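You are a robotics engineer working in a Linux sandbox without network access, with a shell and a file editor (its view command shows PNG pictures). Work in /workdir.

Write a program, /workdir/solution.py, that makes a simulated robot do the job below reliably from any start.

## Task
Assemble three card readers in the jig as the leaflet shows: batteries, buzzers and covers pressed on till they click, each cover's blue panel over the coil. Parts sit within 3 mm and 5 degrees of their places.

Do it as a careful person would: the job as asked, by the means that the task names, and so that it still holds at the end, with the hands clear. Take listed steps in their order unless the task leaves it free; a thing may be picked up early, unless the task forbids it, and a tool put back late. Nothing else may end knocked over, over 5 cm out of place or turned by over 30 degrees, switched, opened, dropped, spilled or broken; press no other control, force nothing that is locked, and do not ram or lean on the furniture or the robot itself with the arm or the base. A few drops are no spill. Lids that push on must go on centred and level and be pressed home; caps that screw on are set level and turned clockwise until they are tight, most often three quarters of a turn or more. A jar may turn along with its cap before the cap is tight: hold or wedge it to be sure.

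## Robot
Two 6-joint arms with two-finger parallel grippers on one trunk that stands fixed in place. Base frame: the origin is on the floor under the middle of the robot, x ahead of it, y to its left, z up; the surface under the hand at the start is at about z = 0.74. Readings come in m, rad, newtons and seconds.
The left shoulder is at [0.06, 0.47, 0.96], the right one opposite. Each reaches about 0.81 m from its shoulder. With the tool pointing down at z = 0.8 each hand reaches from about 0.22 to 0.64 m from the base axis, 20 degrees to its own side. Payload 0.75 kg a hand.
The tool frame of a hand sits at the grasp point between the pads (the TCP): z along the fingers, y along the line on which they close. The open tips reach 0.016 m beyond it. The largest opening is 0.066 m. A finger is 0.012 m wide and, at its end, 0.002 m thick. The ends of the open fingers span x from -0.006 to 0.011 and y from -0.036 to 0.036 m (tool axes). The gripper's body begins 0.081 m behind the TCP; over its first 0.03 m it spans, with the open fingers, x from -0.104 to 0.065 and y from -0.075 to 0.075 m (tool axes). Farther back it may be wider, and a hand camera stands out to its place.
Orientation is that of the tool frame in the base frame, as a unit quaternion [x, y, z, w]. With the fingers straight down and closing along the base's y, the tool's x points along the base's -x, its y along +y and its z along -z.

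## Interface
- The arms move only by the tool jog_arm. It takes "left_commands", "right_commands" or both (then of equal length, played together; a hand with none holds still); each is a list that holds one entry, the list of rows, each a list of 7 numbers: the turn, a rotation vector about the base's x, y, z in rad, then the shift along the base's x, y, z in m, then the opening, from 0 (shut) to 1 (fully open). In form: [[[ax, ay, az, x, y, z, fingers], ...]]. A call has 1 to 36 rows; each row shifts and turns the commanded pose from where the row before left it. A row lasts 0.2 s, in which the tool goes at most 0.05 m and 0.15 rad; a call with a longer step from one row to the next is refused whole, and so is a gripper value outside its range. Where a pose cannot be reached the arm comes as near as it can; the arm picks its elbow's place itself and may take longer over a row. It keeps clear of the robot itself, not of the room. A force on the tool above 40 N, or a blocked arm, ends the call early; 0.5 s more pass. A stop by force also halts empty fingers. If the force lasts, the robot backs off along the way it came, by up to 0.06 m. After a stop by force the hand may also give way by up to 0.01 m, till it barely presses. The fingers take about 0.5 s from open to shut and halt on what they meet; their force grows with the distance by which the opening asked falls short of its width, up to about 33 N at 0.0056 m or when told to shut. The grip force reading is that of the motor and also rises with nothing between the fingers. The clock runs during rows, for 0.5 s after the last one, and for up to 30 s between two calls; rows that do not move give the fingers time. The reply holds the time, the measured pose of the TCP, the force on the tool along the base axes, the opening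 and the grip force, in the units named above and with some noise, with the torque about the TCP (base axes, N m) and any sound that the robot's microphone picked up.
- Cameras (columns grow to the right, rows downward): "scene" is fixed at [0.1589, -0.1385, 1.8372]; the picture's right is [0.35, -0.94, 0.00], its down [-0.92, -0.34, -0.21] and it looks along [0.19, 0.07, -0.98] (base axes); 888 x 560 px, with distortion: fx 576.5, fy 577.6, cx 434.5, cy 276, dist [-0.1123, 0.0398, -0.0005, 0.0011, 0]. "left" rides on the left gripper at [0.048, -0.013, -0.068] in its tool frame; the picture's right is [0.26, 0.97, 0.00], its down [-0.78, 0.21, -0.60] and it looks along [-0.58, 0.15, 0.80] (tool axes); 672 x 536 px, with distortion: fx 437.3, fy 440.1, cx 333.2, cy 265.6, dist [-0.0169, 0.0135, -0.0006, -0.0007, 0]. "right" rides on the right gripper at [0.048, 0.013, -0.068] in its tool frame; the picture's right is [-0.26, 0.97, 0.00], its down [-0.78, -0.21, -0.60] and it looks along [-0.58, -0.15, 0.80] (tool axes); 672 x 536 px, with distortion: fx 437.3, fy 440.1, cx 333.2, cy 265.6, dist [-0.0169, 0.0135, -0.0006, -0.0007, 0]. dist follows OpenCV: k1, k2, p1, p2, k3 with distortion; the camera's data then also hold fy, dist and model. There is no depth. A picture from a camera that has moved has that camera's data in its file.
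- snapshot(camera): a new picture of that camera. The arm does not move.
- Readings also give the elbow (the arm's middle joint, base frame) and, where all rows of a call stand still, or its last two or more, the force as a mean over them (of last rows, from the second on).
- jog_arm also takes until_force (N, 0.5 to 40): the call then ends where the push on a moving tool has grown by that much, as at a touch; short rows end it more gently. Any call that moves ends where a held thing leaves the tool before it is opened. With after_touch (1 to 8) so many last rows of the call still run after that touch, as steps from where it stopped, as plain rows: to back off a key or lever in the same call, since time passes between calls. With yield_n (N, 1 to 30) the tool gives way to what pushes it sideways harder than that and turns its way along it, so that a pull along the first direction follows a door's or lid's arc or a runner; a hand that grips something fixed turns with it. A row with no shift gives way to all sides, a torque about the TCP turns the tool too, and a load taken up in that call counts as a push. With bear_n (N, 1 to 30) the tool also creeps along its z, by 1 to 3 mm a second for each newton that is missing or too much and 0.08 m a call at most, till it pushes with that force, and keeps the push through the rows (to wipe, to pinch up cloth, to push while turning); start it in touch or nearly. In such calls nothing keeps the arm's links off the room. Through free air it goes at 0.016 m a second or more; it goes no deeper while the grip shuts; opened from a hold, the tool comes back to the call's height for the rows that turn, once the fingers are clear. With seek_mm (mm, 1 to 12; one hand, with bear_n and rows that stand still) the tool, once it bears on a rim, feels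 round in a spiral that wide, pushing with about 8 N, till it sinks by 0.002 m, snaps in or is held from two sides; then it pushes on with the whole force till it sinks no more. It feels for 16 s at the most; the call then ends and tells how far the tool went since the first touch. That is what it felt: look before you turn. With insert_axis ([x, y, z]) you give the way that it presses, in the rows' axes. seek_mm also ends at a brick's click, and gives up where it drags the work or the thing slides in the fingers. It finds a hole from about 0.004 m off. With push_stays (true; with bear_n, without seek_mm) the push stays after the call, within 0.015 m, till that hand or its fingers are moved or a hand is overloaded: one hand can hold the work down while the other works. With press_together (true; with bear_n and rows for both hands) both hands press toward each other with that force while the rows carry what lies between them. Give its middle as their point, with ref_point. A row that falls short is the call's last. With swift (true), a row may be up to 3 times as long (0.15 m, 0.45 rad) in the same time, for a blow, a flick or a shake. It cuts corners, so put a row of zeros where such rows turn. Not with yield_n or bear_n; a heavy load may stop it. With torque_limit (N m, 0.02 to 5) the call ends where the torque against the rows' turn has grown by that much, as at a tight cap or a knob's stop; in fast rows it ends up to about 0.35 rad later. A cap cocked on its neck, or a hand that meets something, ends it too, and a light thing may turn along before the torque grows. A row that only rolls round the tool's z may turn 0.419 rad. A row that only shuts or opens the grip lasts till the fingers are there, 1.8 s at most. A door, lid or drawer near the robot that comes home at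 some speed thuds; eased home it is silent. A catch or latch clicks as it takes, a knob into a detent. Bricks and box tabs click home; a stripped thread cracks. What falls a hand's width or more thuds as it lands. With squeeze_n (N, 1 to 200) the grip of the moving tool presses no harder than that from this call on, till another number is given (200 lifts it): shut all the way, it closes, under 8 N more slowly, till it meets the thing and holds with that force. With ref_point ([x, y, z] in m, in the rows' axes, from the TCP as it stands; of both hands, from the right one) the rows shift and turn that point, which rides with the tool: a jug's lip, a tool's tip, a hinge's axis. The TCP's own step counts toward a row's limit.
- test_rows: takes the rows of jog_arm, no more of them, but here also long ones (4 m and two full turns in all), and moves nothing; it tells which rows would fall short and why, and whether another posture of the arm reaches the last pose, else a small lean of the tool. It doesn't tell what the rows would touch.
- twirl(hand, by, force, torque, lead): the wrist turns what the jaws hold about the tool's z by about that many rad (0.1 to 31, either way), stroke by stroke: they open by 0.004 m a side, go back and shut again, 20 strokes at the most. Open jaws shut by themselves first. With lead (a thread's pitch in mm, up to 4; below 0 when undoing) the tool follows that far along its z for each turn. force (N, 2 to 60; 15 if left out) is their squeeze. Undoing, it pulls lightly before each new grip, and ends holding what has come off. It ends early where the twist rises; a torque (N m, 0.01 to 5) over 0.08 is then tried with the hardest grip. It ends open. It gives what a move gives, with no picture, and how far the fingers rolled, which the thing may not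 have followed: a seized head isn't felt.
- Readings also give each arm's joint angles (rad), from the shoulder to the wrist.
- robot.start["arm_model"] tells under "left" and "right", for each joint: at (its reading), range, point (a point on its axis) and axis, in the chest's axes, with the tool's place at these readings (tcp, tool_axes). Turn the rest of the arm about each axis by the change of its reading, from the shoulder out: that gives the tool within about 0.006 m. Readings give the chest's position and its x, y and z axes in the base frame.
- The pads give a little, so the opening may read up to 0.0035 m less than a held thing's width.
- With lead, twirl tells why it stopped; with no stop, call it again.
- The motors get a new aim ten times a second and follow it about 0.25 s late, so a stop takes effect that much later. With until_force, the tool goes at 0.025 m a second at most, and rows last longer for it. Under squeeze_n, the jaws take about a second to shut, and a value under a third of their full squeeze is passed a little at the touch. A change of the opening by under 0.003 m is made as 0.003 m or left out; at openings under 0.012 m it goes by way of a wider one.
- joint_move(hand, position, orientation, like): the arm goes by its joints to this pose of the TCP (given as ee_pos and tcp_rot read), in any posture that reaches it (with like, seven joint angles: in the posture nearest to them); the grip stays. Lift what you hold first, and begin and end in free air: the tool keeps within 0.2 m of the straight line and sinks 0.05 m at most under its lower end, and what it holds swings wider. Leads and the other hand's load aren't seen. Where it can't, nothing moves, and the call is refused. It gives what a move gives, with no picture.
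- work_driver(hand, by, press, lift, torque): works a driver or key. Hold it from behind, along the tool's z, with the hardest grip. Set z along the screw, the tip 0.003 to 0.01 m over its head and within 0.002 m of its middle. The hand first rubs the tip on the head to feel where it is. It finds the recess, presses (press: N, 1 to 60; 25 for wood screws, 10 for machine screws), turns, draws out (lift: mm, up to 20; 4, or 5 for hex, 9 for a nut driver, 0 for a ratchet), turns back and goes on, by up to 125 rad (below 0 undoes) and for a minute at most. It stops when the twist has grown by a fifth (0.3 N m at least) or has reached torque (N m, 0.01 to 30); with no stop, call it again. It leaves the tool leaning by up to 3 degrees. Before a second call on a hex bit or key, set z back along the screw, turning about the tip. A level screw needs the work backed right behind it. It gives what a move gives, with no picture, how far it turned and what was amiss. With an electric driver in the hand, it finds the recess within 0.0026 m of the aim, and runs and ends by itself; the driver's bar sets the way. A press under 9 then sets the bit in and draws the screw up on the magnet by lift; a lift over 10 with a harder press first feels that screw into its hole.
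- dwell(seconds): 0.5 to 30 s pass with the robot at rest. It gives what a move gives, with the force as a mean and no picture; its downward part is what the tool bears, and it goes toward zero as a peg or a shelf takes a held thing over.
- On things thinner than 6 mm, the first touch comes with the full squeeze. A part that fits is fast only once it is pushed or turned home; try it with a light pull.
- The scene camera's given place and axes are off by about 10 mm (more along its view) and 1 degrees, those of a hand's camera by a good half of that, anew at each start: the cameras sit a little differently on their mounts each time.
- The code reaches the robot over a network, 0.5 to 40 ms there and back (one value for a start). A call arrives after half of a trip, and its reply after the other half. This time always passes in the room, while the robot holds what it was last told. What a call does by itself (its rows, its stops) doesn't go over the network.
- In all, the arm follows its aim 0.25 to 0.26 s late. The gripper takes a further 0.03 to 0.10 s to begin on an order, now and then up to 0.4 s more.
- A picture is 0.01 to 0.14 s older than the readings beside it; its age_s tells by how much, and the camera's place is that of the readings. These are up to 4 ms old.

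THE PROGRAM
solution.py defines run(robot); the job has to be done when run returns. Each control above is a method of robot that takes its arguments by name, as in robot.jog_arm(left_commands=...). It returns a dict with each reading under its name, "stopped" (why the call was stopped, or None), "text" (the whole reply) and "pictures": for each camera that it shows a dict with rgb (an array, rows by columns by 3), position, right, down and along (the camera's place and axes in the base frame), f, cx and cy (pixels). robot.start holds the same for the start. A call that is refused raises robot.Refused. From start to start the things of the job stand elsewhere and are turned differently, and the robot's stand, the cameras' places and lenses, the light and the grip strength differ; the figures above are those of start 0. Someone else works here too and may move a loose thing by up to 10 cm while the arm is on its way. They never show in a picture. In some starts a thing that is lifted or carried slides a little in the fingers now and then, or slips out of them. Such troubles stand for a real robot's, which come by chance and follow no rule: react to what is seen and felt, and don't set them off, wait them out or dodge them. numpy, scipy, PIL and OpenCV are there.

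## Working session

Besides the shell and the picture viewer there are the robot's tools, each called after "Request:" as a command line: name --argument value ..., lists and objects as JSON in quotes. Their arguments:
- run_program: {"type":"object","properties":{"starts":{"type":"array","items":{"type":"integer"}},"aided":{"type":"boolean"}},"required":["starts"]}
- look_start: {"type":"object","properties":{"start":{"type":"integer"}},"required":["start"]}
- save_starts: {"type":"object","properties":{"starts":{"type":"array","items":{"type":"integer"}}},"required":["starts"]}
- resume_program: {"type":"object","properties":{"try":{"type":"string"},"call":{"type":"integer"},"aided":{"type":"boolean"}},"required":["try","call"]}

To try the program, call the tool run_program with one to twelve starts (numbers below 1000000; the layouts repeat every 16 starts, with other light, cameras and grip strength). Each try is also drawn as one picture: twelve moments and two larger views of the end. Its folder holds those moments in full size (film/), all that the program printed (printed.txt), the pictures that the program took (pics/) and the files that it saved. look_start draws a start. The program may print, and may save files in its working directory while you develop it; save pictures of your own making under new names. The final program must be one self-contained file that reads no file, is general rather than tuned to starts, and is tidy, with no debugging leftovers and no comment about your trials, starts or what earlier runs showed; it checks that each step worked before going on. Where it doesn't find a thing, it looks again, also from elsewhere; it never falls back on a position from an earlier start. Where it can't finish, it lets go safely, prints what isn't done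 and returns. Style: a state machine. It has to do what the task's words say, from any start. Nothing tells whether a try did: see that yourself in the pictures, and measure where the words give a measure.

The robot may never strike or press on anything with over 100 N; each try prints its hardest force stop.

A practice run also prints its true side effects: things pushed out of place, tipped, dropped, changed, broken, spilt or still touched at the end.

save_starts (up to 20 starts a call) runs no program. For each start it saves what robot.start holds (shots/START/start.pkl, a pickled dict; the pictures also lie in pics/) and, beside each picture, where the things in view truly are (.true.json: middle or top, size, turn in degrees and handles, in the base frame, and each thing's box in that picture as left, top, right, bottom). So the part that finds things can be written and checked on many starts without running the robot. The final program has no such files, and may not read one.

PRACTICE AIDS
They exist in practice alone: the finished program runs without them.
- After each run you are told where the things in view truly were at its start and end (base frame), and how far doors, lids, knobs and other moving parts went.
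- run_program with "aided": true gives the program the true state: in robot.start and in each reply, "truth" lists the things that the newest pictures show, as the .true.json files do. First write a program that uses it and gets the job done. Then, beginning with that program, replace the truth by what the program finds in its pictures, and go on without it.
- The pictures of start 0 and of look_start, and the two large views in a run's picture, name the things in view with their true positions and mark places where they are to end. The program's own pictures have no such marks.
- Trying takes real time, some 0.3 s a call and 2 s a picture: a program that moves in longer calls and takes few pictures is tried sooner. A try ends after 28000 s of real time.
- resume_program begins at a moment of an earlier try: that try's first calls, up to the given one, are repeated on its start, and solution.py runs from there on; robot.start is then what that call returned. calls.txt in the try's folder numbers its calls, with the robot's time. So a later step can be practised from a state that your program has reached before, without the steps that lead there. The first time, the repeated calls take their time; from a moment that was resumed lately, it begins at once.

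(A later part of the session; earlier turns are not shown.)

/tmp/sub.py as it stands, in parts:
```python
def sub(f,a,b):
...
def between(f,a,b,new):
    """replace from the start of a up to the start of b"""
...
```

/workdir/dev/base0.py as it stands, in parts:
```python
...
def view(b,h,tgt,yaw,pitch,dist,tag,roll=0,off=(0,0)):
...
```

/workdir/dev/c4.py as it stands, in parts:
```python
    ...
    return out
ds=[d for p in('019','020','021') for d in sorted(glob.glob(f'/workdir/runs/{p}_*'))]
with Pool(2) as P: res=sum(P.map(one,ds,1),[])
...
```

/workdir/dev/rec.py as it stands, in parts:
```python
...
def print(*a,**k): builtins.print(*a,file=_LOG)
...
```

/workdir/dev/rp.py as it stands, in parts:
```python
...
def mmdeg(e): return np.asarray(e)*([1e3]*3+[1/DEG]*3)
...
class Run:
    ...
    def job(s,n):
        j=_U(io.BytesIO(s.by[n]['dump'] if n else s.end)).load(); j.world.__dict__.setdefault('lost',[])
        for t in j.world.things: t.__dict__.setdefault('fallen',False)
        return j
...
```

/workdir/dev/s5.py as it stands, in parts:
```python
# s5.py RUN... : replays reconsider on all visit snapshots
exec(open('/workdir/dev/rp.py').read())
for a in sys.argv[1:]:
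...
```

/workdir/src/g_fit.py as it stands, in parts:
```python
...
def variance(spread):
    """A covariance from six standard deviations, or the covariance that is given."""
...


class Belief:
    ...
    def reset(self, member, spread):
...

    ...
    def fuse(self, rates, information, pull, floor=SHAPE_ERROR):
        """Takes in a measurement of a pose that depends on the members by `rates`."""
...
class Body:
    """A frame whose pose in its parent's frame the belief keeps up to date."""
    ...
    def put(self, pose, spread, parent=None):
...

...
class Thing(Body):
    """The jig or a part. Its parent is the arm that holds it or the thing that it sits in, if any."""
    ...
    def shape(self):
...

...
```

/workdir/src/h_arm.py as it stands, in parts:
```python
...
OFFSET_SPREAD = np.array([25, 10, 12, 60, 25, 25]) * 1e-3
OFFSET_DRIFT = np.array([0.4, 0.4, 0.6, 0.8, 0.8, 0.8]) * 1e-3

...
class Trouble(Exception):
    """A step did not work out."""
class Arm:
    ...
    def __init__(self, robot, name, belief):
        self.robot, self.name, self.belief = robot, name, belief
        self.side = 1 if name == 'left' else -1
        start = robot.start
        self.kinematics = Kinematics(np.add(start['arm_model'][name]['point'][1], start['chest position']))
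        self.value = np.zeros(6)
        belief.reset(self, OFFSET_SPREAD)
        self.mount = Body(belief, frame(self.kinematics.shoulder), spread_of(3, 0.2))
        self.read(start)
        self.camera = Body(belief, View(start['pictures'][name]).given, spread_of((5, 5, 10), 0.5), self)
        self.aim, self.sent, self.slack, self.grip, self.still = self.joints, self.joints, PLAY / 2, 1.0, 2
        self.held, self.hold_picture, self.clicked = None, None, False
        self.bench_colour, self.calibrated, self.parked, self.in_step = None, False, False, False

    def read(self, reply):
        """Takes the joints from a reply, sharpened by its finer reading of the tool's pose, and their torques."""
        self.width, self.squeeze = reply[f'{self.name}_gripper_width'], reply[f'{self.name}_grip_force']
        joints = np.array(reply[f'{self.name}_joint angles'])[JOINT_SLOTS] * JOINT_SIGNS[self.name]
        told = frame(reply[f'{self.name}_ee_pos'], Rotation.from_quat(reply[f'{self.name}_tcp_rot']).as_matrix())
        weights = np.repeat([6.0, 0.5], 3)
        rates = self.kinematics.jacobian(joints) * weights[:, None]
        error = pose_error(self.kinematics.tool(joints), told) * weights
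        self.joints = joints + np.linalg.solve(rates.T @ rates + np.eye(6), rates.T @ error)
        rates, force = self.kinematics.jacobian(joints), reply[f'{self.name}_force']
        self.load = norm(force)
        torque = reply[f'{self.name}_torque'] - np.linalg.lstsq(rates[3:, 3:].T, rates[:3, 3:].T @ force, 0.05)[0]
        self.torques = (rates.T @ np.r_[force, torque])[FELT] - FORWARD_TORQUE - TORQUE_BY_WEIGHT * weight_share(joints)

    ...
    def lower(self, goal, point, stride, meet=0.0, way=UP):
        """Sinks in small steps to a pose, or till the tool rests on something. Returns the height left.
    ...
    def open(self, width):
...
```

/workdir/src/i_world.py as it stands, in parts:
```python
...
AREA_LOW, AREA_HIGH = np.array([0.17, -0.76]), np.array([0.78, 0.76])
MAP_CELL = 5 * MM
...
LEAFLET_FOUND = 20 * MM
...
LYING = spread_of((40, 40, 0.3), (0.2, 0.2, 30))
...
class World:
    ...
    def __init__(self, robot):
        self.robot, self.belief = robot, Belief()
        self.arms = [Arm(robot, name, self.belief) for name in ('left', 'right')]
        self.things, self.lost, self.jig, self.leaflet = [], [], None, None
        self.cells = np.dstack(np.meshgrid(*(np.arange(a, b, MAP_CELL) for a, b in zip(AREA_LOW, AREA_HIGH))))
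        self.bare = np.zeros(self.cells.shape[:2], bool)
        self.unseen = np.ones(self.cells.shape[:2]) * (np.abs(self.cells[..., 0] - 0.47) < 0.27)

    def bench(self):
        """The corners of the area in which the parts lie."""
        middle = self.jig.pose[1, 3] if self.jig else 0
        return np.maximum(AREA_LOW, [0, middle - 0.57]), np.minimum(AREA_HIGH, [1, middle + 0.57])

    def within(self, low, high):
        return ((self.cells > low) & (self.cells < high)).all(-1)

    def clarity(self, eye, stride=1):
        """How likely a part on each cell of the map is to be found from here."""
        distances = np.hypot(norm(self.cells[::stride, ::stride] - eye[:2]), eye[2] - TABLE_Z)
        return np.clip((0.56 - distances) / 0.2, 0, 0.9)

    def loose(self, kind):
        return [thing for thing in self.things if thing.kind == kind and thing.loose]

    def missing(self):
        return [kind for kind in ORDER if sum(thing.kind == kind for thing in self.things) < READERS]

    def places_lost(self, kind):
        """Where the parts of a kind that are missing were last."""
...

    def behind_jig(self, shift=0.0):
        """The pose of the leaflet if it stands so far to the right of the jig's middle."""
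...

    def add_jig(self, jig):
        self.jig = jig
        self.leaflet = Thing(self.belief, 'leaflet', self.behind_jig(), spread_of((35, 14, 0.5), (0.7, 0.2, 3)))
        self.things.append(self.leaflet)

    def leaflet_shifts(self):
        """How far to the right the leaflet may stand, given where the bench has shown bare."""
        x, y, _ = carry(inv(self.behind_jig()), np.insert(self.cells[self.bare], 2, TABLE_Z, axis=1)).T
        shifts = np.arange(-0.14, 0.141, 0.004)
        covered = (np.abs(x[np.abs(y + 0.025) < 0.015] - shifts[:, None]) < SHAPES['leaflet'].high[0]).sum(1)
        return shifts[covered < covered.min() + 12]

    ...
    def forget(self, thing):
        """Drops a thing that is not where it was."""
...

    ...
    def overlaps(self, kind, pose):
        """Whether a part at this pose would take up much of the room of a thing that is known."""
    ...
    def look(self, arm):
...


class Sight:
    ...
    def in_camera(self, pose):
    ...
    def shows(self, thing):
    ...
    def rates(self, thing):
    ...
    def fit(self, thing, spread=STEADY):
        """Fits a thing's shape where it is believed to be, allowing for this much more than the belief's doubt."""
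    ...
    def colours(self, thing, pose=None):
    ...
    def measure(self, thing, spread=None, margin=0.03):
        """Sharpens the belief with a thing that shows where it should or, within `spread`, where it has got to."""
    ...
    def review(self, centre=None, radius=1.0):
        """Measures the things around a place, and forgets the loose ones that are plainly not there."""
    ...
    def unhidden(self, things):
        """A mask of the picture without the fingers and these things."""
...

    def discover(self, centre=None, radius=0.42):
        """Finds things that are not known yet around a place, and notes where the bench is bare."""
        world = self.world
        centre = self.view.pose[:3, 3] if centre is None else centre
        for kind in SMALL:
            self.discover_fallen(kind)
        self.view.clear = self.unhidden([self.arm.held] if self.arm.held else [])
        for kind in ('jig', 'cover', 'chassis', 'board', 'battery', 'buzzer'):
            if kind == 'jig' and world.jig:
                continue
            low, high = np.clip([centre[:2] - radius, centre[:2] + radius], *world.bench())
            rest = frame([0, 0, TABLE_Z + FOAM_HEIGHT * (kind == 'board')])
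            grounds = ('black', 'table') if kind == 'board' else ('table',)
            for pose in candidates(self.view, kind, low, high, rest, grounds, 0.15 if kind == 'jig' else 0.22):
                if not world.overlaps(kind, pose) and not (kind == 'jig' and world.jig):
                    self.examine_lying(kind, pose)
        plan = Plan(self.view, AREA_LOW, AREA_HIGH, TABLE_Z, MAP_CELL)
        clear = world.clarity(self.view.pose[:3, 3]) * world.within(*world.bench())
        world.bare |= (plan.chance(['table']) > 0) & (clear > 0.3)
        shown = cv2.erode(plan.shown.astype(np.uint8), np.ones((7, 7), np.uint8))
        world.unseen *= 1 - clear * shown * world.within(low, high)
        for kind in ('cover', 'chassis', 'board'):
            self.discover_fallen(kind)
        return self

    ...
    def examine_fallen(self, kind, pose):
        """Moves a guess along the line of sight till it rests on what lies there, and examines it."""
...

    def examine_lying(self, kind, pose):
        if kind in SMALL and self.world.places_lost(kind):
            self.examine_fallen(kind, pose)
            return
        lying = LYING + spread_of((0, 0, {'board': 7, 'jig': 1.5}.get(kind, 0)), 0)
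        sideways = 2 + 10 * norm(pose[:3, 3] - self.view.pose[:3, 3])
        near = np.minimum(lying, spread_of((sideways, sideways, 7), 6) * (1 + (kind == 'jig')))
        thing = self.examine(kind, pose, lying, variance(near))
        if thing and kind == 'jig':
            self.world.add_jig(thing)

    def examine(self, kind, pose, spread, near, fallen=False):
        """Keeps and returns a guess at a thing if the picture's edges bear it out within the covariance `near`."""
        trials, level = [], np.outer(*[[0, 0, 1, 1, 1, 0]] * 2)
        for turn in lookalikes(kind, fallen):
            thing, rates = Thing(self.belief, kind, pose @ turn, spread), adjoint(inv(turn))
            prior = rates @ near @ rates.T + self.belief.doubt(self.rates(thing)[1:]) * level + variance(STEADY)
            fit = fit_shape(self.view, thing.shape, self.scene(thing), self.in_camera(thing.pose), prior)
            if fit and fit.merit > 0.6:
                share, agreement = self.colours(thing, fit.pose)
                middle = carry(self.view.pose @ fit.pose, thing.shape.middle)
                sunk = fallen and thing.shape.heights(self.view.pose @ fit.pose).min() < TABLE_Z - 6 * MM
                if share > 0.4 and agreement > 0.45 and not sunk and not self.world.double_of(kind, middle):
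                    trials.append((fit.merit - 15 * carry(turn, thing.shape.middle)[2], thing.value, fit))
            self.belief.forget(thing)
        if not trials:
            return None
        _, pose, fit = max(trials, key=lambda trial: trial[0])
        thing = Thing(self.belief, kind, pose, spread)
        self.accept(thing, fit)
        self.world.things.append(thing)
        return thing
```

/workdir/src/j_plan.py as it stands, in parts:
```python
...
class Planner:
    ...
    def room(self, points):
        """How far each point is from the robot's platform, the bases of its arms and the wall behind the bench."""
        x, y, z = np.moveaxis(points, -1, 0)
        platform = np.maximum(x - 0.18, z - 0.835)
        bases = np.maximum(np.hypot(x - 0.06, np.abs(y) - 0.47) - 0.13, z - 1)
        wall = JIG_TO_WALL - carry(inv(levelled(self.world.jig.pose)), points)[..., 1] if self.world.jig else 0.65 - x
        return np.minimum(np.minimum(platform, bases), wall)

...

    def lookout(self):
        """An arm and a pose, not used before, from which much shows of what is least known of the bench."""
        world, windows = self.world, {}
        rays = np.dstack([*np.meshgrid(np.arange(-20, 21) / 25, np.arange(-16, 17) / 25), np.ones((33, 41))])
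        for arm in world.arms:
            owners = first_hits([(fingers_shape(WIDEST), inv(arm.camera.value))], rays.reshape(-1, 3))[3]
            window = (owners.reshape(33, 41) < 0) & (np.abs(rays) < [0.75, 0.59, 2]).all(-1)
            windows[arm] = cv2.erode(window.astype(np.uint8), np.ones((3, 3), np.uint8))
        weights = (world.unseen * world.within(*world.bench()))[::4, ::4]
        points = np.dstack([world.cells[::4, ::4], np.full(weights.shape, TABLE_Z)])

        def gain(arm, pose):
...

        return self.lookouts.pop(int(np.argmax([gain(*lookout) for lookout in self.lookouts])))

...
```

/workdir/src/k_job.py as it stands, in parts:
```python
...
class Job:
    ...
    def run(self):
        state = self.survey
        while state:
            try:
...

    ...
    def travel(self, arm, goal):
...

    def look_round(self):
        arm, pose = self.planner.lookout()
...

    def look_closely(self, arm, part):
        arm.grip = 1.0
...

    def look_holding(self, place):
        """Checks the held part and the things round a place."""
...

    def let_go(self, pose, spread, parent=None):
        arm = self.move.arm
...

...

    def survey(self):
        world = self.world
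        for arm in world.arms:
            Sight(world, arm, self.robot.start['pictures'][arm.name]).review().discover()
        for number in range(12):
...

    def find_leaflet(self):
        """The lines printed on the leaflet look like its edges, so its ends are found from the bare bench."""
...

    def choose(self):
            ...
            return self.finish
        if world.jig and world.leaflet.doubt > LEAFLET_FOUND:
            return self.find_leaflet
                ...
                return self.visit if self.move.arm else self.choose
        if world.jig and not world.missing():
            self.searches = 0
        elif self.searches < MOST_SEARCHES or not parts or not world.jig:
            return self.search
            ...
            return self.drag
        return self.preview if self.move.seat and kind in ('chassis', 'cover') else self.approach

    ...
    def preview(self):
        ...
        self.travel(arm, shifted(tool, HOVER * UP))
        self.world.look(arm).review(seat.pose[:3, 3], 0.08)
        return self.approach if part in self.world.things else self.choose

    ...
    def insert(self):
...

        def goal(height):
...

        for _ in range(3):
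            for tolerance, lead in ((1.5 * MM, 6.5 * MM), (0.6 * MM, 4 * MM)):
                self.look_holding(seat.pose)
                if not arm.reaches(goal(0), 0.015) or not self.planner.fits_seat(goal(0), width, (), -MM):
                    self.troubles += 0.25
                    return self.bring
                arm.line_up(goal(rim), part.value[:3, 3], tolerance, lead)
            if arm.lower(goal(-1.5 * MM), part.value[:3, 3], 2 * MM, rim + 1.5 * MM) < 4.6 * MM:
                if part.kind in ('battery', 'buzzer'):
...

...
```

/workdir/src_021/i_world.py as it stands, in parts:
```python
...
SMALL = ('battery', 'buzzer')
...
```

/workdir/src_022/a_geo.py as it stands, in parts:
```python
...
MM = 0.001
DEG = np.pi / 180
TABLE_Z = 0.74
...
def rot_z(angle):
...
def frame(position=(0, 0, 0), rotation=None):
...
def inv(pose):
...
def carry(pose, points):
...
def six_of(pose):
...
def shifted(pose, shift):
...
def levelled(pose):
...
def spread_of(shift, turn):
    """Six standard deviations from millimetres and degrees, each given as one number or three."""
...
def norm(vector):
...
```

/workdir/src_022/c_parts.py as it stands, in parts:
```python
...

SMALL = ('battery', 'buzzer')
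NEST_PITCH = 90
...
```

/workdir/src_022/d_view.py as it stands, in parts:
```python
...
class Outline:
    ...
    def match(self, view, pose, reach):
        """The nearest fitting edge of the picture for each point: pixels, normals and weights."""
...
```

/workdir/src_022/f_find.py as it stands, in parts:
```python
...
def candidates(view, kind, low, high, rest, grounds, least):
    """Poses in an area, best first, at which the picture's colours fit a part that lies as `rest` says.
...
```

```bash
cd /workdir; ./pl 023_start132 | grep -v -E '^ (line|lower|lean|open)' | cut -c1-190 | head -120
```

```text
[#0 0s] SURVEY 
 look #0 l: 
 new chas(632,248) chas q0.82 s3 z-0 t0 
 new chas(677,465) chas q0.73 s4 z-0 t0 
 new chas(460,400) chas q0.81 s7 z-0 t0 
 new boar(403,278) boar q0.79 s0 z13 t0 
 new boar(406,201) boar q0.93 s1 z14 t0 
 new boar(409,124) boar q0.79 s1 z13 t0 
 look #0 r: boar q0.78 s16
 new jig(567,-80) jig q0.86 s17 z-0 t0 
 new boar(438,95) boar q0.81 s0 z12 t0 
 new batt(362,142) batt q1.00 s0 z0 t0 
 new batt(455,12) batt q1.00 s1 z0 t0 
 new buzz(344,-58) buzz q0.98 s0 z-0 t0 
 new buzz(432,-466) buzz q1.00 s0 z-0 t0 
 look #5 r: jig q0.64 s5, buzz q0.94 s11
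 new cove(422,-552) cove q1.00 s1 z-0 t0 
 new cove(491,-283) cove q0.95 s3 z-0 t0 
 new cove(605,-453) cove q1.00 s1 z0 t0 
 new batt(493,-366) batt q0.88 s0 z-0 t0 
 new buzz(513,-500) buzz q0.95 s0 z-0 t0 
 unseen #7 boar(430,239)
 look #7 r: jig q0.77 s4, boar q0.86 s4, boar q0.85 s6, batt q0.98 s2, batt q1.00 s2, buzz q0.99 s1
 look #9 r: cove q0.99 s2, cove q1.00 s2, batt q1.00 s0
 look #11 r: jig q0.83 s4, cove q1.00 s1, boar q0.84 s9, batt q0.96 s4
[#11 29s] FIND_LEAFLET 
 look #13 r: jig q0.74 s3, cove q1.00 s1, cove q1.00 s0, batt q1.00 s0, buzz q1.00 s2, buzz q0.99 s0
 unseen #16 boar(439,172)
 unseen #16 boar(437,97)
 look #16 l: chas q0.79 s3, chas q0.79 s1, boar q0.97 s5, boar q0.85 s7, chas q0.79 s1
 look #19 r: jig q0.78 s1, cove q0.99 s1, cove q0.99 s0, batt q1.00 s0, buzz q0.98 s0, buzz q1.00 s0
 unseen #22 jig(573,-73)
 unseen #22 boar(439,172)
 unseen #22 boar(437,97)
 unseen #22 batt(455,15)
 forget batt(455,15)
 look #22 l: chas q0.77 s0, chas q0.83 s0, boar q0.87 s1, boar q0.87 s0
 new batt(452,72) batt q1.00 s1 z6 t5 FALLEN
[#22 54s] PREVIEW 
 unseen #24 jig(573,-72)
 look #24 l: 
[#24 62s] APPROACH left chas(466,427) pitch -40 -> nest 0 cost 2.9
 look #26 l: chas q0.69 s1
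[#26 66s] GRIP 
 held #43 q0.64 n1703 s0 [-0.1 0.3 0.1 -0.0 0.3 -0.1]
 look #43 l: chas q0.64 s0
[#43 80s] BRING 
[#44 84s] INSERT 
 unseen #45 jig(573,-72)
 look #45 l: 
 unseen #53 jig(573,-72)
 look #53 l: 
 unseen #70 jig(573,-72)
 look #70 l: 
 unseen #72 jig(573,-72)
 look #72 l: 
 unseen #78 jig(573,-72)
 look #78 l: 
 unseen #93 jig(573,-72)
 look #93 l: 
 unseen #95 jig(573,-72)
 look #95 l: 
 unseen #101 jig(573,-72)
 look #101 l: 
 unseen #116 jig(573,-72)
 look #116 l: 
[#118 164s] INSPECT 
 unseen #119 jig(573,-72)
 unseen #119 jig(572,-72)
 look #119 l: chas q0.49 s11
 offset [-0.4 -0.3 4.1 -0.4 0.0 -0.1]
[#119 164s] PRESS 
[#138 189s] INSPECT 
 unseen #139 jig(572,-72)
 unseen #139 jig(572,-72)
 look #139 l: chas q0.57 s1
 offset [-1.1 -1.6 4.5 -0.2 0.2 0.3]
[#139 189s] PRESS 
[#156 211s] INSPECT 
 unseen #157 jig(572,-72)
 unseen #157 jig(572,-72)
 look #157 l: chas q0.58 s0
 offset [-1.0 -2.1 4.8 -0.2 0.2 0.4]
[#157 211s] PRESS 
[#176 235s] INSPECT 
 unseen #177 jig(572,-72)
 unseen #177 jig(572,-72)
 look #177 l: chas q0.57 s1
 offset [-1.9 -3.2 4.6 -0.1 0.1 0.4]
inspect: the chassis of reader 1 does not sit in its place
[#177 235s] RECOVER 
 unseen #181 jig(572,-72)
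 unseen #181 cove(485,-285)
 forget cove(485,-285)
 unseen #181 batt(488,-369)
 forget batt(488,-369)
 look #181 l: leaf q0.54 s16, chas q0.51 s1
[#181 240s] SEARCH 
 unseen #183 jig(572,-72)
 unseen #183 boar(435,98)
 forget boar(435,98)
 unseen #183 boar(438,173)
 forget boar(438,173)
 unseen #183 batt(358,141)
 forget batt(358,141)
 look #183 l: leaf q1.00 s12, chas q0.63 s1, chas q0.80 s0, boar q0.79 s1, boar q0.74 s1, batt q1.00 s4
 new batt(343,182) batt q1.00 s0 z0 t0 FALLEN
 new boar(426,148) boar q0.81 s1 z11 t0 
[#183 250s] SEARCH 
 unseen #185 jig(572,-72)
 unseen #185 buzz(348,-59)
 look #185 l: chas q0.94 s0, boar q0.83 s1, boar q0.83 s0, boar q0.85 s0, batt q1.00 s0, batt q1.00 s1
 new buzz(356,-16) buzz q0.79 s0 z-0 t0 
[#185 255s] SEARCH 
 look #188 r: leaf q0.48 s3, cove q1.00 s1, cove q1.00 s0, buzz q0.99 s0, buzz q0.99 s0
 new batt(488,-369) batt q1.00 s0 z0 t1 FALLEN
 new cove(485,-286) cove q0.99 s0 z-0 t0 
[#188 262s] PREVIEW 
 unseen #191 jig(572,-72)
 look #191 l: chas q0.49 s0
```

View /workdir/runs/023_start132/film.png

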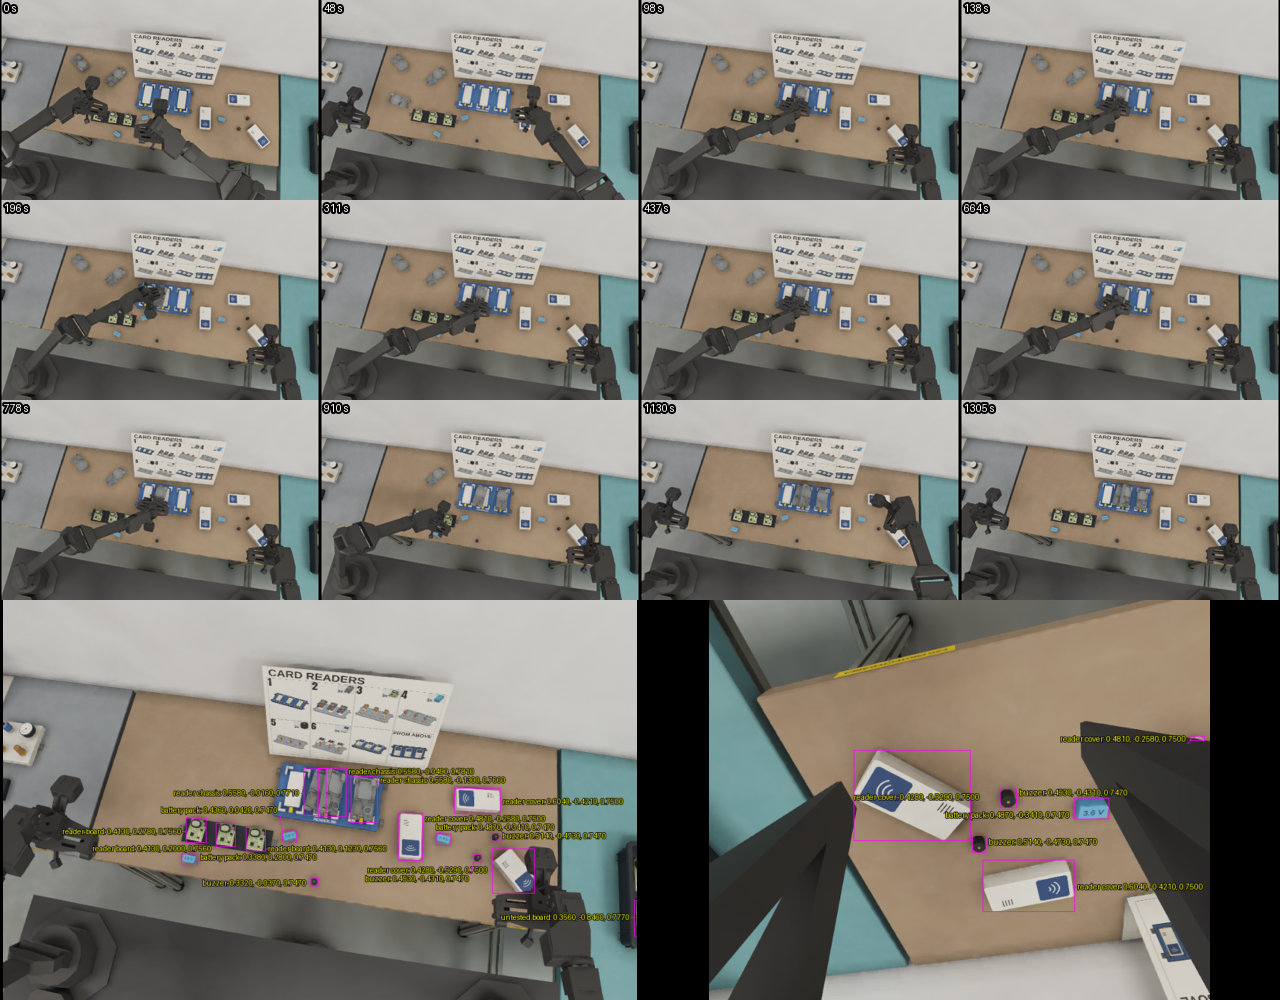

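```bash
cd /workdir; export OMP_NUM_THREADS=1 OPENBLAS_NUM_THREADS=1; cat > /tmp/st.py <<'EOF'
import glob,re,collections
C=collections.Counter(); bad=[]
for f in sorted(glob.glob('/workdir/runs/02[0-3]_*/log.txt')):
    state=None; k=0; kind=None
    for l in open(f):
        m=re.match(r'\[#\s*\d+\s+\d+s[^\]]*\] (\w+)(.*)',l)
        if m:
            state=m.group(1); k=0
            if state=='APPROACH': kind=m.group(2).split()[1][:4]
        m=re.match(r'\s+look #(\d+) (.):(.*)',l)
        if m and state in('PREVIEW','INSERT','INSPECT'):
            ok='jig' in m.group(3) or (kind!='chas' and 'chas' in m.group(3)) 
            key=(state,kind if state!='PREVIEW' else '',min(k,2)); C[key+(ok,)]+=1
            if not ok and k==0 and '132' not in f and (state=='PREVIEW' or kind not in('chas','cove')): bad.append((f[14:26],m.group(1),state,kind))
            k+=1
for k in sorted(C): print(k,C[k])
print(bad)
EOF
python3 /tmp/st.py; grep -n "def lookout" -B1 -A3 dev/*.py | head; grep -n "survey\|lookout" dev/rec.py
```

```text
('INSERT', 'batt', 0, True) 123
('INSERT', 'batt', 1, True) 122
('INSERT', 'batt', 2, True) 9
('INSERT', 'boar', 0, True) 124
('INSERT', 'boar', 1, True) 124
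('INSERT', 'boar', 2, True) 13
('INSERT', 'buzz', 0, True) 103
('INSERT', 'buzz', 1, False) 1
('INSERT', 'buzz', 1, True) 102
('INSERT', 'buzz', 2, True) 32
('INSERT', 'chas', 0, False) 14
('INSERT', 'chas', 0, True) 134
('INSERT', 'chas', 1, False) 6
('INSERT', 'chas', 1, True) 141
('INSERT', 'chas', 2, False) 21
('INSERT', 'chas', 2, True) 9
('INSERT', 'cove', 0, False) 45
('INSERT', 'cove', 0, True) 46
('INSERT', 'cove', 1, False) 19
('INSERT', 'cove', 1, True) 72
('INSERT', 'cove', 2, False) 6
('INSERT', 'cove', 2, True) 34
('INSPECT', 'batt', 0, True) 163
('INSPECT', 'boar', 0, True) 123
('INSPECT', 'buzz', 0, True) 124
('INSPECT', 'chas', 0, False) 15
('INSPECT', 'chas', 0, True) 140
('INSPECT', 'cove', 0, False) 4
('INSPECT', 'cove', 0, True) 180
('PREVIEW', '', 0, False) 6
('PREVIEW', '', 0, True) 275
[]
86:            j.planner=Planner(j.world); j.survey=getattr(j,RESUME[2])
```

```bash
cd /workdir; export OMP_NUM_THREADS=1 OPENBLAS_NUM_THREADS=1; cat dev/rec.py; sed -n 1,60p src/e_kin.py | grep -n "def \|^[A-Z_]* =" 
```

```text
# ======== dev recorder (not part of the final file)
import pickle, io, time, traceback, builtins
_G=globals()
_LOG=io.StringIO()
def print(*a,**k): builtins.print(*a,file=_LOG)
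np.set_printoptions(precision=1,suppress=True,linewidth=220,floatmode='fixed')
def mmdeg(e): return np.asarray(e)*([1e3]*3+[1/DEG]*3)
class _P(pickle.Pickler):
    def persistent_id(s,o):
        if isinstance(o,type) and _G.get(o.__name__) is o and o.__name__ not in ('Rotation',): return ('cls',o.__name__)
        if isinstance(o,Shape):
            for k,v in SHAPES.items():
                if v is o: return ('shape',k)
        if isinstance(o,Rec): return ('robot',0)
        if isinstance(o,Planner): return ('planner',0)
        if isinstance(o,np.ndarray) and o.ndim==3 and o.shape[2]==2 and o.size>20000: return ('cells',0)
        if isinstance(o,tuple) and len(o)==2 and isinstance(o[0],np.ndarray) and o[0].dtype==bool: return ('planner',0)
        if isinstance(o,np.ndarray) and o.ndim==2 and o.size>20000 and o.dtype==float and o.shape[0]!=o.shape[1]: return ('unseen',0)
def _dump(o):
    b=io.BytesIO(); _P(b).dump(o); return b.getvalue()
class Rec:
    def __init__(s,r): s._r=r; s.start=r.start; s._log=[]; s._n=0; s._t=0; s._job=None; s._truth=None; s._state=''
    def __getattr__(s,name):
        f=getattr(s._r,name)
        if name=='Refused' or not callable(f): return f
        def call(**k):
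            dump=_dump(s._job) if name=='snapshot' else None
            rep=f(**k); s._n+=1; s._t=rep.get('t',s._t); s._truth=rep.get('truth',s._truth)
            r={a:b for a,b in rep.items() if a not in('pictures','arm_model')}
            r['pictures']={c:{a:b for a,b in p.items() if a!='rgb'} for c,p in (rep.get('pictures') or {}).items()}
            s._log.append(dict(n=s._n,kind=name,args=k,reply=r,dump=dump,state=s._state))
            odd=[l for l in rep['text'].splitlines() if not l.startswith(('t:','left_','right_','chest','truth','taken')) and 'joints allow' not in l and not l.startswith('stops so far')]
            if odd or rep.get('stopped'): print('    #%d'%s._n,rep.get('stopped'),odd)
            return rep
        return call
_R=[None]
def _wrap(cls,name,after=None,before=None):
    f=getattr(cls,name)
    def g(self,*a,**k):
        c=before(self,*a,**k) if before else None
        r=f(self,*a,**k)
        if after: after(self,r,c,*a,**k)
        return r
    g.__name__=name; setattr(cls,name,g)
def _nm(t): return '%s(%.0f,%.0f)'%(t.kind[:4],*(t.pose[:2,3]*1e3))
def _st(name):
    def b(self):
        R=_R[0]; R._state=name; m=self.move; x=''
        if name=='approach': x='%s %s pitch %.0f -> %s cost %.1f'%(m.arm.name,_nm(m.part),np.degrees(np.arcsin(-m.grasp.held[2,0])),('nest %d'%m.seat.nest) if m.seat else 'spot %s'%(m.spot[:2,3]*1e3),m.cost)+(' turn %.0f rest %.0f'%(tilt_of(m.turn)/DEG,tilt_of(m.rest)/DEG) if tilt_of(m.turn)+tilt_of(m.rest)>0.1 else '')
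        if name!='choose': print('[#%d %.0fs cpu%.0f] %s %s'%(R._n,R._t,time.process_time(),name.upper(),x),flush=True)
    _wrap(Job,name,before=b)
for _n in STATES_DEV:
    if hasattr(Job,_n): _st(_n)
_wrap(Arm,'lower',before=lambda s,*a,**k:_R[0]._n,after=lambda s,r,c,g,p,*a,**k:print('    lower %d h%.1f'%(_R[0]._n-c,r*1e3),mmdeg(s.error(g,p))))
_wrap(Arm,'line',after=lambda s,r,c,*a,**k:print('    line',mmdeg(s.error(a[-1],TIP))))
def _lean(s,r,c,j,p,f):
    seat=_R[0]._job.move.seat
    if not seat: return print('    drag',carry(s.pose,p)*1e3,np.array(_R[0]._log[-1]['reply'][s.name+'_force']))
    print('    lean %.0f'%abs(f[2]),(carry(inv(seat.pose)@s.pose,p)*1e3-(0 if s.held else np.array(PRESS_POINTS[seat.kind]))),np.array(_R[0]._log[-1]['reply'][s.name+'_force']),'b%.0f'%s.borne,f[:2]@seat.pose[:2,:2])
_wrap(Arm,'lean',after=_lean)
_wrap(Seat,'takes',after=lambda s,r,c,p:print('    offset',mmdeg(six_of(inv(s.like(p))@p))))
_wrap(Arm,'open',after=lambda s,r,c,w:print('    open %.1f -> %.1f'%(w*1e3,s.width*1e3)) if w==0 or abs(w-s.width)>0.001 else None)
def _acc(s,r,c,t,fit):
    s.__dict__.setdefault('_notes',[]).append('%s q%.2f s%.0f'%(t.kind[:4],fit.quality,fit.surprise))
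    if isinstance(t.parent,Arm): print('    held #%d q%.2f n%d s%.0f'%(_R[0]._n,fit.quality,fit.count,fit.surprise),mmdeg(six_of(inv(c)@t.value)))
_wrap(Sight,'accept',before=lambda s,t,f:t.value.copy(),after=_acc)
_wrap(Sight,'measure',after=lambda s,r,c,t,*a,**k:None if r else print('    unseen #%d'%_R[0]._n,_nm(t)))
_wrap(Sight,'review',after=lambda s,r,c,*a,**k:print('    look #%d %s:'%(_R[0]._n,s.arm.name[0]),', '.join(s.__dict__.get('_notes',[]))))
_wrap(Sight,'examine',before=lambda s,*a:len(s.world.things),after=lambda s,r,c,*a:print('    new',_nm(s.world.things[c]),s._notes[-1],'z%.0f t%.0f'%(1e3*(s.world.things[c].pose[2,3]-TABLE_Z),tilt_of(s.world.things[c].pose)/DEG),'FALLEN' if a[2] is FALLEN else '') if len(s.world.things)>c else None)
_wrap(Sight,'check_top',before=lambda s,t:t.pose[:3,2].copy(),after=lambda s,r,c,t:print('    FLIPPED',_nm(t),'t%.0f'%(tilt_of(t.pose)/DEG)) if c@t.pose[:3,2]<0 else None)
_wrap(World,'forget',before=lambda s,t:print('    forget',_nm(t)))
def run(robot):
    R=_R[0]=Rec(robot)
    try:
        if RESUME:
            import base64,zlib
            cells=np.dstack(np.meshgrid(*(np.arange(a,b,MAP_CELL) for a,b in zip(AREA_LOW,AREA_HIGH))))
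            class U(pickle.Unpickler):
                def persistent_load(s,p):
                    k,v=p
                    return {'cls':lambda:_G[v],'shape':lambda:SHAPES[v],'robot':lambda:R,'planner':lambda:None,'cells':lambda:cells,'unseen':lambda:np.full(cells.shape[:2],0.1)}[k]()
            j=R._job=U(io.BytesIO(zlib.decompress(base64.b64decode(RESUME[0])))).load(); R._n=RESUME[1]
            if '_upgrade' in _G: _upgrade(j)
            j.planner=Planner(j.world); j.survey=getattr(j,RESUME[2])
        else: R._job=Job(R)
        R._job.run()
    except BaseException:
        print(traceback.format_exc())
    print('END t=%.0f calls=%d cpu=%.0f'%(R._t,R._n,time.process_time()))
    text=_LOG.getvalue(); open('log.txt','w').write(text)
    builtins.print('\n'.join([l[:110] for l in text.splitlines() if l[0] not in ' ['][-8:]))
    pickle.dump(dict(log=R._log,start={k:v for k,v in robot.start.items()},end=_dump(R._job)),open('log.pkl','wb'))
5:UPPER_ARM = np.array([0.0596, 0.0, 0.3])
8:JOINT_SLOTS = [0, 1, 3, 4, 5, 6]
9:JOINT_SIGNS = {'left': np.array([-1, 1, 1, -1, 1, -1]), 'right': np.ones(6)}
10:JOINT_LOW = np.array([-3.0, -1.75, 0.44, -2.9, 0.3, -2.98])
11:JOINT_HIGH = np.array([3.0, 1.195, 2.7, 2.9, 2.13, 2.98])
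12:AIM_LOW = np.array([-3.04, -1.79, 0.28, -2.94, 0.15, -3.04])
13:AIM_HIGH = np.array([3.04, 1.218, 2.76, 2.96, 2.19, 3.04])
19:    def __init__(self, shoulder):
22:    def links(self, joints):
33:    def tool(self, joints):
36:    def jacobian(self, joints, point=None):
41:    def solve(self, poses):
58:def hand_down(yaw=0.0, pitch=0.0, roll=0.0):
```

```bash
cd /workdir; export OMP_NUM_THREADS=1 OPENBLAS_NUM_THREADS=1; cat > /tmp/e5.py <<'EOF'
exec(open('/workdir/dev/sub.py').read())
W='src/i_world.py'; K='src/k_job.py'; P='src/j_plan.py'; H='src/h_arm.py'
sub(W,"LYING = ","ANYWHERE = spread_of((1000, 1000, 1.5), (0.2, 0.2, 60))\nLYING = ")
between(W,"        self.things, self.lost, self.jig, self.leaflet = [], [], None, None","    def within(self",'''        self.cells = np.dstack(np.meshgrid(*(np.arange(a, b, MAP_CELL) for a, b in zip(AREA_LOW, AREA_HIGH))))
        self.jig = Thing(self.belief, 'jig', frame([*(AREA_LOW + AREA_HIGH) / 2, TABLE_Z]), ANYWHERE)
        self.leaflet = Thing(self.belief, 'leaflet', self.behind_jig(), ANYWHERE)
        self.things, self.lost, self.oriented = [self.jig, self.leaflet], [], False
        self.bare, self.unseen = np.zeros(self.cells.shape[:2], bool), np.zeros(self.cells.shape[:2])

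    def start_anew(self):
        """Forgets what lies on the bench, and what was learnt of the jig's place and of the arms' errors."""
        for thing in [thing for thing in self.things if thing.loose]:
            self.forget(thing)
        for arm in self.arms:
            arm.forget_errors()
        self.jig.put(frame([*self.jig.pose[:2, 3], TABLE_Z], rot_z(-90 * DEG)), ANYWHERE)
        self.guess_leaflet()
        self.lost, self.bare[:], self.unseen[:] = [], False, np.abs(self.cells[..., 0] - 0.47) < 0.27

    def bench(self):
        """The corners of the area in which the parts lie."""
        middle = self.jig.pose[1, 3]
        return np.maximum(AREA_LOW, [0, middle - 0.57]), np.minimum(AREA_HIGH, [1, middle + 0.57])

''')
between(W,"    def add_jig(self, jig):","    def leaflet_shifts",'''    def guess_leaflet(self):
        self.leaflet.put(self.behind_jig(), spread_of((35, 14, 0.5), (0.7, 0.2, 3)))

''')
sub(W,'''    def discover(self, centre=None''','''    def find_jig(self):
        """Finds the jig by its colours, however far off the belief is. False unless most of it shows."""
        jig, self.view.clear = self.world.jig, self.unhidden([])
        poses = candidates(self.view, 'jig', AREA_LOW, AREA_HIGH, frame([0, 0, TABLE_Z]), ('table',), 0.15)
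        if not poses:
            return False
        plain = self.colours(jig, self.in_camera(poses[0]))[0] > 0.6
        information = np.diag(spread_of((8, 8, 99), (99, 99, 4)) ** -2) * (1 if plain else 0.02)
        self.belief.fuse(self.rates(jig), information, information @ six_of(inv(jig.pose) @ poses[0]))
        self.world.guess_leaflet()
        self.view.pose = self.arm.camera.pose
        if plain and not self.measure(jig):
            raise Trouble('the jig is not where its colours show')
        return plain

    def discover(self, centre=None''')
sub(W,'''        for kind in ('jig', 'cover', 'chassis', 'board', 'battery', 'buzzer'):
            if kind == 'jig' and world.jig:
                continue
            low, high = np.clip([centre[:2] - radius, centre[:2] + radius], *world.bench())
''','''        low, high = np.clip([centre[:2] - radius, centre[:2] + radius], *world.bench())
        for kind in ('cover', 'chassis', 'board', 'battery', 'buzzer'):
''')
sub(W,'''grounds, 0.15 if kind == 'jig' else 0.22):
                if not world.overlaps(kind, pose) and not (kind == 'jig' and world.jig):''','''grounds, 0.22):
                if not world.overlaps(kind, pose):''')
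between(W,"    def examine_lying(self, kind, pose):","    def examine(self, kind",'''    def examine_lying(self, kind, pose):
        if kind in SMALL and self.world.places_lost(kind):
            return self.examine_fallen(kind, pose)
        lying = LYING + spread_of((0, 0, 7 * (kind == 'board')), 0)
        sideways = 2 + 10 * norm(pose[:3, 3] - self.view.pose[:3, 3])
        return self.examine(kind, pose, lying, variance(np.minimum(lying, spread_of((sideways, sideways, 7), 6))))

''')
sub(H,'''        self.value = np.zeros(6)
        belief.reset(self, OFFSET_SPREAD)
        self.mount = Body(belief, frame(self.kinematics.shoulder), spread_of(3, 0.2))
''','''        self.value, self.mount = np.zeros(6), Body(belief, frame(self.kinematics.shoulder), MOUNT_SPREAD)
        self.forget_errors()
''')
sub(H,'''    def read(self, reply):''','''    def forget_errors(self):
        self.value = np.zeros(6)
        self.belief.reset(self, OFFSET_SPREAD)
        self.mount.put(frame(self.kinematics.shoulder), MOUNT_SPREAD)

    def read(self, reply):''')
sub(H,"OFFSET_DRIFT =","MOUNT_SPREAD = spread_of(3, 0.2)\nOFFSET_DRIFT =")
sub(P,"carry(inv(levelled(self.world.jig.pose)), points)[..., 1] if self.world.jig else 0.65 - x","carry(inv(levelled(self.world.jig.pose)), points)[..., 1]")
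sub(P,'''    def lookout(self):
        """An arm and a pose, not used before, from which much shows of what is least known of the bench."""''','''    def lookout(self, arms, weights):
        """One of these arms and a pose, not used before, from which the most shows of the map's weighted cells."""''')
sub(P,'''        for arm in world.arms:
            owners''','''        for arm in arms:
            owners''')
sub(P,"weights = (world.unseen * world.within(*world.bench()))[::4, ::4]","weights = (weights * world.within(*world.bench()))[::4, ::4]")
sub(P,"return self.lookouts.pop(int(np.argmax([gain(*lookout) for lookout in self.lookouts])))","return self.lookouts.pop(int(np.argmax([gain(arm, pose) if arm in arms else -1 for arm, pose in self.lookouts])))")
between(K,"    def look_round(self):","    def look_closely",'''    def look_out(self, arms, weights):
        arm, pose = self.planner.lookout(arms, weights)
        arm.grip = 1.0
        self.travel(arm, pose)
        return self.world.look(arm)

    def look_round(self):
        self.look_out(self.world.arms, self.world.unseen).review().discover()

''')
between(K,"    def survey(self):","    def find_leaflet",'''    def take_bearings(self):
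        """A part can be mistaken for its neighbour, so each arm finds the jig before it looks at any."""
        world = self.world
        world.start_anew()
        for arm in world.arms[::-1]:
            for _ in range(5):
                sight = self.look_out([arm], norm(world.cells - world.jig.pose[:2, 3]) < 0.16)
                if sight.find_jig():
                    break
            else:
                raise Trouble(f'the {arm.name} hand does not find the jig')
            sight.review().discover()
        world.oriented = True
        return self.survey

    def survey(self):
        for number in range(12):
            if number < 4 or self.world.missing():
                self.look_round()
        return self.choose

''')
sub(K,"        state = self.survey\n","        state = self.take_bearings\n")
sub(K,'''        if world.jig and world.leaflet.doubt > LEAFLET_FOUND:''','''        if not world.oriented:
            return self.take_bearings
        if world.leaflet.doubt > LEAFLET_FOUND:''')
sub(K,"        if world.jig and not world.missing():","        if not world.missing():")
sub(K,"or not parts or not world.jig:","or not parts:")
sub(K,'''        self.world.look(arm).review(seat.pose[:3, 3], 0.08)
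        return self.approach''','''        self.check_bearings(self.world.look(arm).review(seat.pose[:3, 3], 0.08))
        return self.approach''')
sub(K,'''    def let_go(self''','''    def check_bearings(self, sight):
        if not sight.seen & {self.world.jig, self.move.seat.base}:
            self.world.oriented = False
            raise Trouble(f'the place for {self.move.seat} does not show')

    def let_go(self''')
EOF
python3 /tmp/e5.py; sed -i 's/j.survey=getattr/j.take_bearings=getattr/' dev/rec.py; sed -i "s/j.world.__dict__.setdefault('lost',\[\])/j.world.__dict__.setdefault('lost',[]); j.world.__dict__.setdefault('oriented',True)/" dev/rp.py; grep -n "jig else\|world.jig and\|not world.jig\|if self.jig" src/*.py; python3 build.py
```

```text
built 2596 lines
```

```bash
cd /workdir; export OMP_NUM_THREADS=1 OPENBLAS_NUM_THREADS=1; cat > /tmp/e6.py <<'EOF'
exec(open('/workdir/dev/sub.py').read())
K='src/k_job.py'
sub(K,'''    def check_bearings(self, sight):
        if not sight.seen & {''','''    def check_bearings(self, seen):
        if not seen & {''')
sub(K,"self.check_bearings(self.world.look(arm).review(seat.pose[:3, 3], 0.08))","self.check_bearings(self.world.look(arm).review(seat.pose[:3, 3], 0.08).seen)")
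sub(K,"kind in ('chassis', 'cover') else self.approach","kind in LARGE else self.approach")
sub('src/c_parts.py',"SMALL = ('battery', 'buzzer')","SMALL, LARGE = ('battery', 'buzzer'), ('chassis', 'cover')") if "SMALL = ('battery', 'buzzer')" in open('/workdir/src/c_parts.py').read() else sub('src/b_shape.py',"SMALL = ('battery', 'buzzer')","SMALL, LARGE = ('battery', 'buzzer'), ('chassis', 'cover')")
sub(K,'''        for _ in range(3):
            for tolerance, lead in ((1.5 * MM, 6.5 * MM), (0.6 * MM, 4 * MM)):
                self.look_holding(seat.pose)
''','''        for _ in range(3):
            seen = set()
            for tolerance, lead in ((1.5 * MM, 6.5 * MM), (0.6 * MM, 4 * MM)):
                seen |= self.look_holding(seat.pose).seen
''')
sub(K,'''            if arm.lower(goal(-1.5 * MM)''','''            if part.kind not in LARGE:
                self.check_bearings(seen)
            if arm.lower(goal(-1.5 * MM)''')
EOF
python3 /tmp/e6.py; python3 build.py; cat > dev/j1.py <<'EOF'
# find_jig on lookout pictures with a fresh belief
exec(open('/workdir/dev/rp.py').read())
from multiprocessing import Pool
def one(d):
    name=os.path.basename(d); R=Run(name); out=[]
    ns=[n for n in R.snaps if R.by[n]['state'] in('survey','find_leaflet')][1:]+[n for n in R.snaps if R.by[n]['state'] in('search',)][-2:]
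    for n in ns:
        S=R.sight(n); w=S.world
        if w.jig is None: continue
        S.review(); ok=w.jig in S.seen; ref=S.in_camera(w.jig.pose); share=S.colours(w.jig)[0]
        if share<0.3: continue
        S=R.sight(n); w=S.world; w.unseen=np.ones(w.bare.shape); keep=w.jig.pose; w.start_anew()
        if n%2: w.jig.put(shifted(keep,[0.03,-0.04,0]),spread_of((20,20,0.5),(0.1,0.1,2)))
        S.view.pose=S.arm.camera.pose
        try: r=S.find_jig()
        except Trouble: r='TROUBLE'
        e=mmdeg(six_of(inv(ref)@S.in_camera(w.jig.pose)))
        out.append((name,n,ok,round(share,2),r,round(norm(e[:3]),1),round(norm(e[3:]),1),round(S.fit(w.jig).quality,2) if r is True else 0,sum(s.done for s in S.job.seats)))
    return out
ds=[d for p in('022','023') for d in sorted(glob.glob(f'/workdir/runs/{p}_*'))]
with Pool(2) as P: res=sum(P.map(one,ds,1),[])
for r in sorted(res,key=lambda r:r[3]):
    if r[4] is not True and r[3]>0.55 or r[4]=='TROUBLE' or r[4] is True and (r[5]>3 or r[7]<0.62): print(r)
print(len(res),sum(r[4] is True for r in res),np.histogram([r[3] for r in res],np.arange(0.3,1.05,0.1))[0])
EOF
time python3 dev/j1.py
```

```text
built 2599 lines
('022_start116', 16, True, np.float64(0.56), np.False_, np.float64(8.0), np.float64(2.6), 0, 0)
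('023_start130', 12, True, np.float64(0.58), np.False_, np.float64(7.0), np.float64(2.7), 0, 0)
('022_start112', 7, True, np.float64(0.6), np.True_, np.float64(1.2), np.float64(0.2), 0, 0)
('022_start122', 7, True, np.float64(0.62), np.True_, np.float64(0.7), np.float64(0.2), 0, 0)
('023_start125', 9, True, np.float64(0.67), np.True_, np.float64(0.4), np.float64(0.2), 0, 0)
('022_start113', 9, True, np.float64(0.71), np.True_, np.float64(1.3), np.float64(0.1), 0, 0)
('022_start116', 7, True, np.float64(0.72), np.True_, np.float64(1.8), np.float64(0.1), 0, 0)
('022_start118', 7, True, np.float64(0.72), np.True_, np.float64(0.3), np.float64(0.3), 0, 0)
('023_start133', 10, True, np.float64(0.72), np.True_, np.float64(0.1), np.float64(0.2), 0, 0)
('022_start122', 11, True, np.float64(0.76), np.True_, np.float64(1.1), np.float64(0.3), 0, 0)
('022_start120', 14, True, np.float64(0.83), np.True_, np.float64(1.3), np.float64(0.1), 0, 0)
('023_start134', 9, True, np.float64(0.84), np.True_, np.float64(0.6), np.float64(0.5), 0, 0)
('022_start118', 9, True, np.float64(0.85), np.True_, np.float64(0.6), np.float64(0.3), 0, 0)
('023_start134', 7, True, np.float64(0.86), np.True_, np.float64(0.3), np.float64(0.1), 0, 0)
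('023_start135', 7, True, np.float64(0.87), np.True_, np.float64(0.5), np.float64(0.2), 0, 0)
('022_start121', 9, True, np.float64(0.89), np.True_, np.float64(1.4), np.float64(0.2), 0, 0)
('023_start132', 11, True, np.float64(0.89), np.True_, np.float64(3.1), np.float64(0.0), 0, 0)
('022_start119', 9, True, np.float64(0.93), np.True_, np.float64(0.3), np.float64(0.2), 0, 0)
('022_start117', 9, True, np.float64(0.94), np.True_, np.float64(0.5), np.float64(0.2), 0, 0)
('022_start115', 7, True, np.float64(0.95), np.True_, np.float64(0.1), np.float64(0.2), 0, 0)
('022_start123', 9, True, np.float64(0.95), np.True_, np.float64(1.6), np.float64(0.1), 0, 0)
('023_start125', 7, True, np.float64(0.96), np.True_, np.float64(0.0), np.float64(0.2), 0, 0)
('023_start131', 23, True, np.float64(0.96), np.True_, np.float64(0.1), np.float64(0.2), 0, 0)
('023_start127', 12, True, np.float64(0.97), np.True_, np.float64(0.7), np.float64(0.1), 0, 0)
('023_start124', 9, True, np.float64(0.98), np.True_, np.float64(0.4), np.float64(0.1), 0, 0)
('022_start112', 12, True, np.float64(1.0), np.True_, np.float64(0.7), np.float64(0.3), 0, 0)
('022_start113', 7, True, np.float64(1.0), np.True_, np.float64(1.6), np.float64(0.2), 0, 0)
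('022_start114', 11, True, np.float64(1.0), np.True_, np.float64(0.3), np.float64(0.2), 0, 0)
('023_start126', 7, True, np.float64(1.0), np.True_, np.float64(2.7), np.float64(0.1), 0, 0)
('023_start129', 9, True, np.float64(1.0), np.True_, np.float64(2.1), np.float64(0.1), 0, 0)
('023_start131', 12, True, np.float64(1.0), np.True_, np.float64(0.5), np.float64(0.2), 0, 0)
57 0 [ 6 15  8  2  5  7 14]
real	0m24.640s
user	0m45.832s
sys	0m1.144s
```

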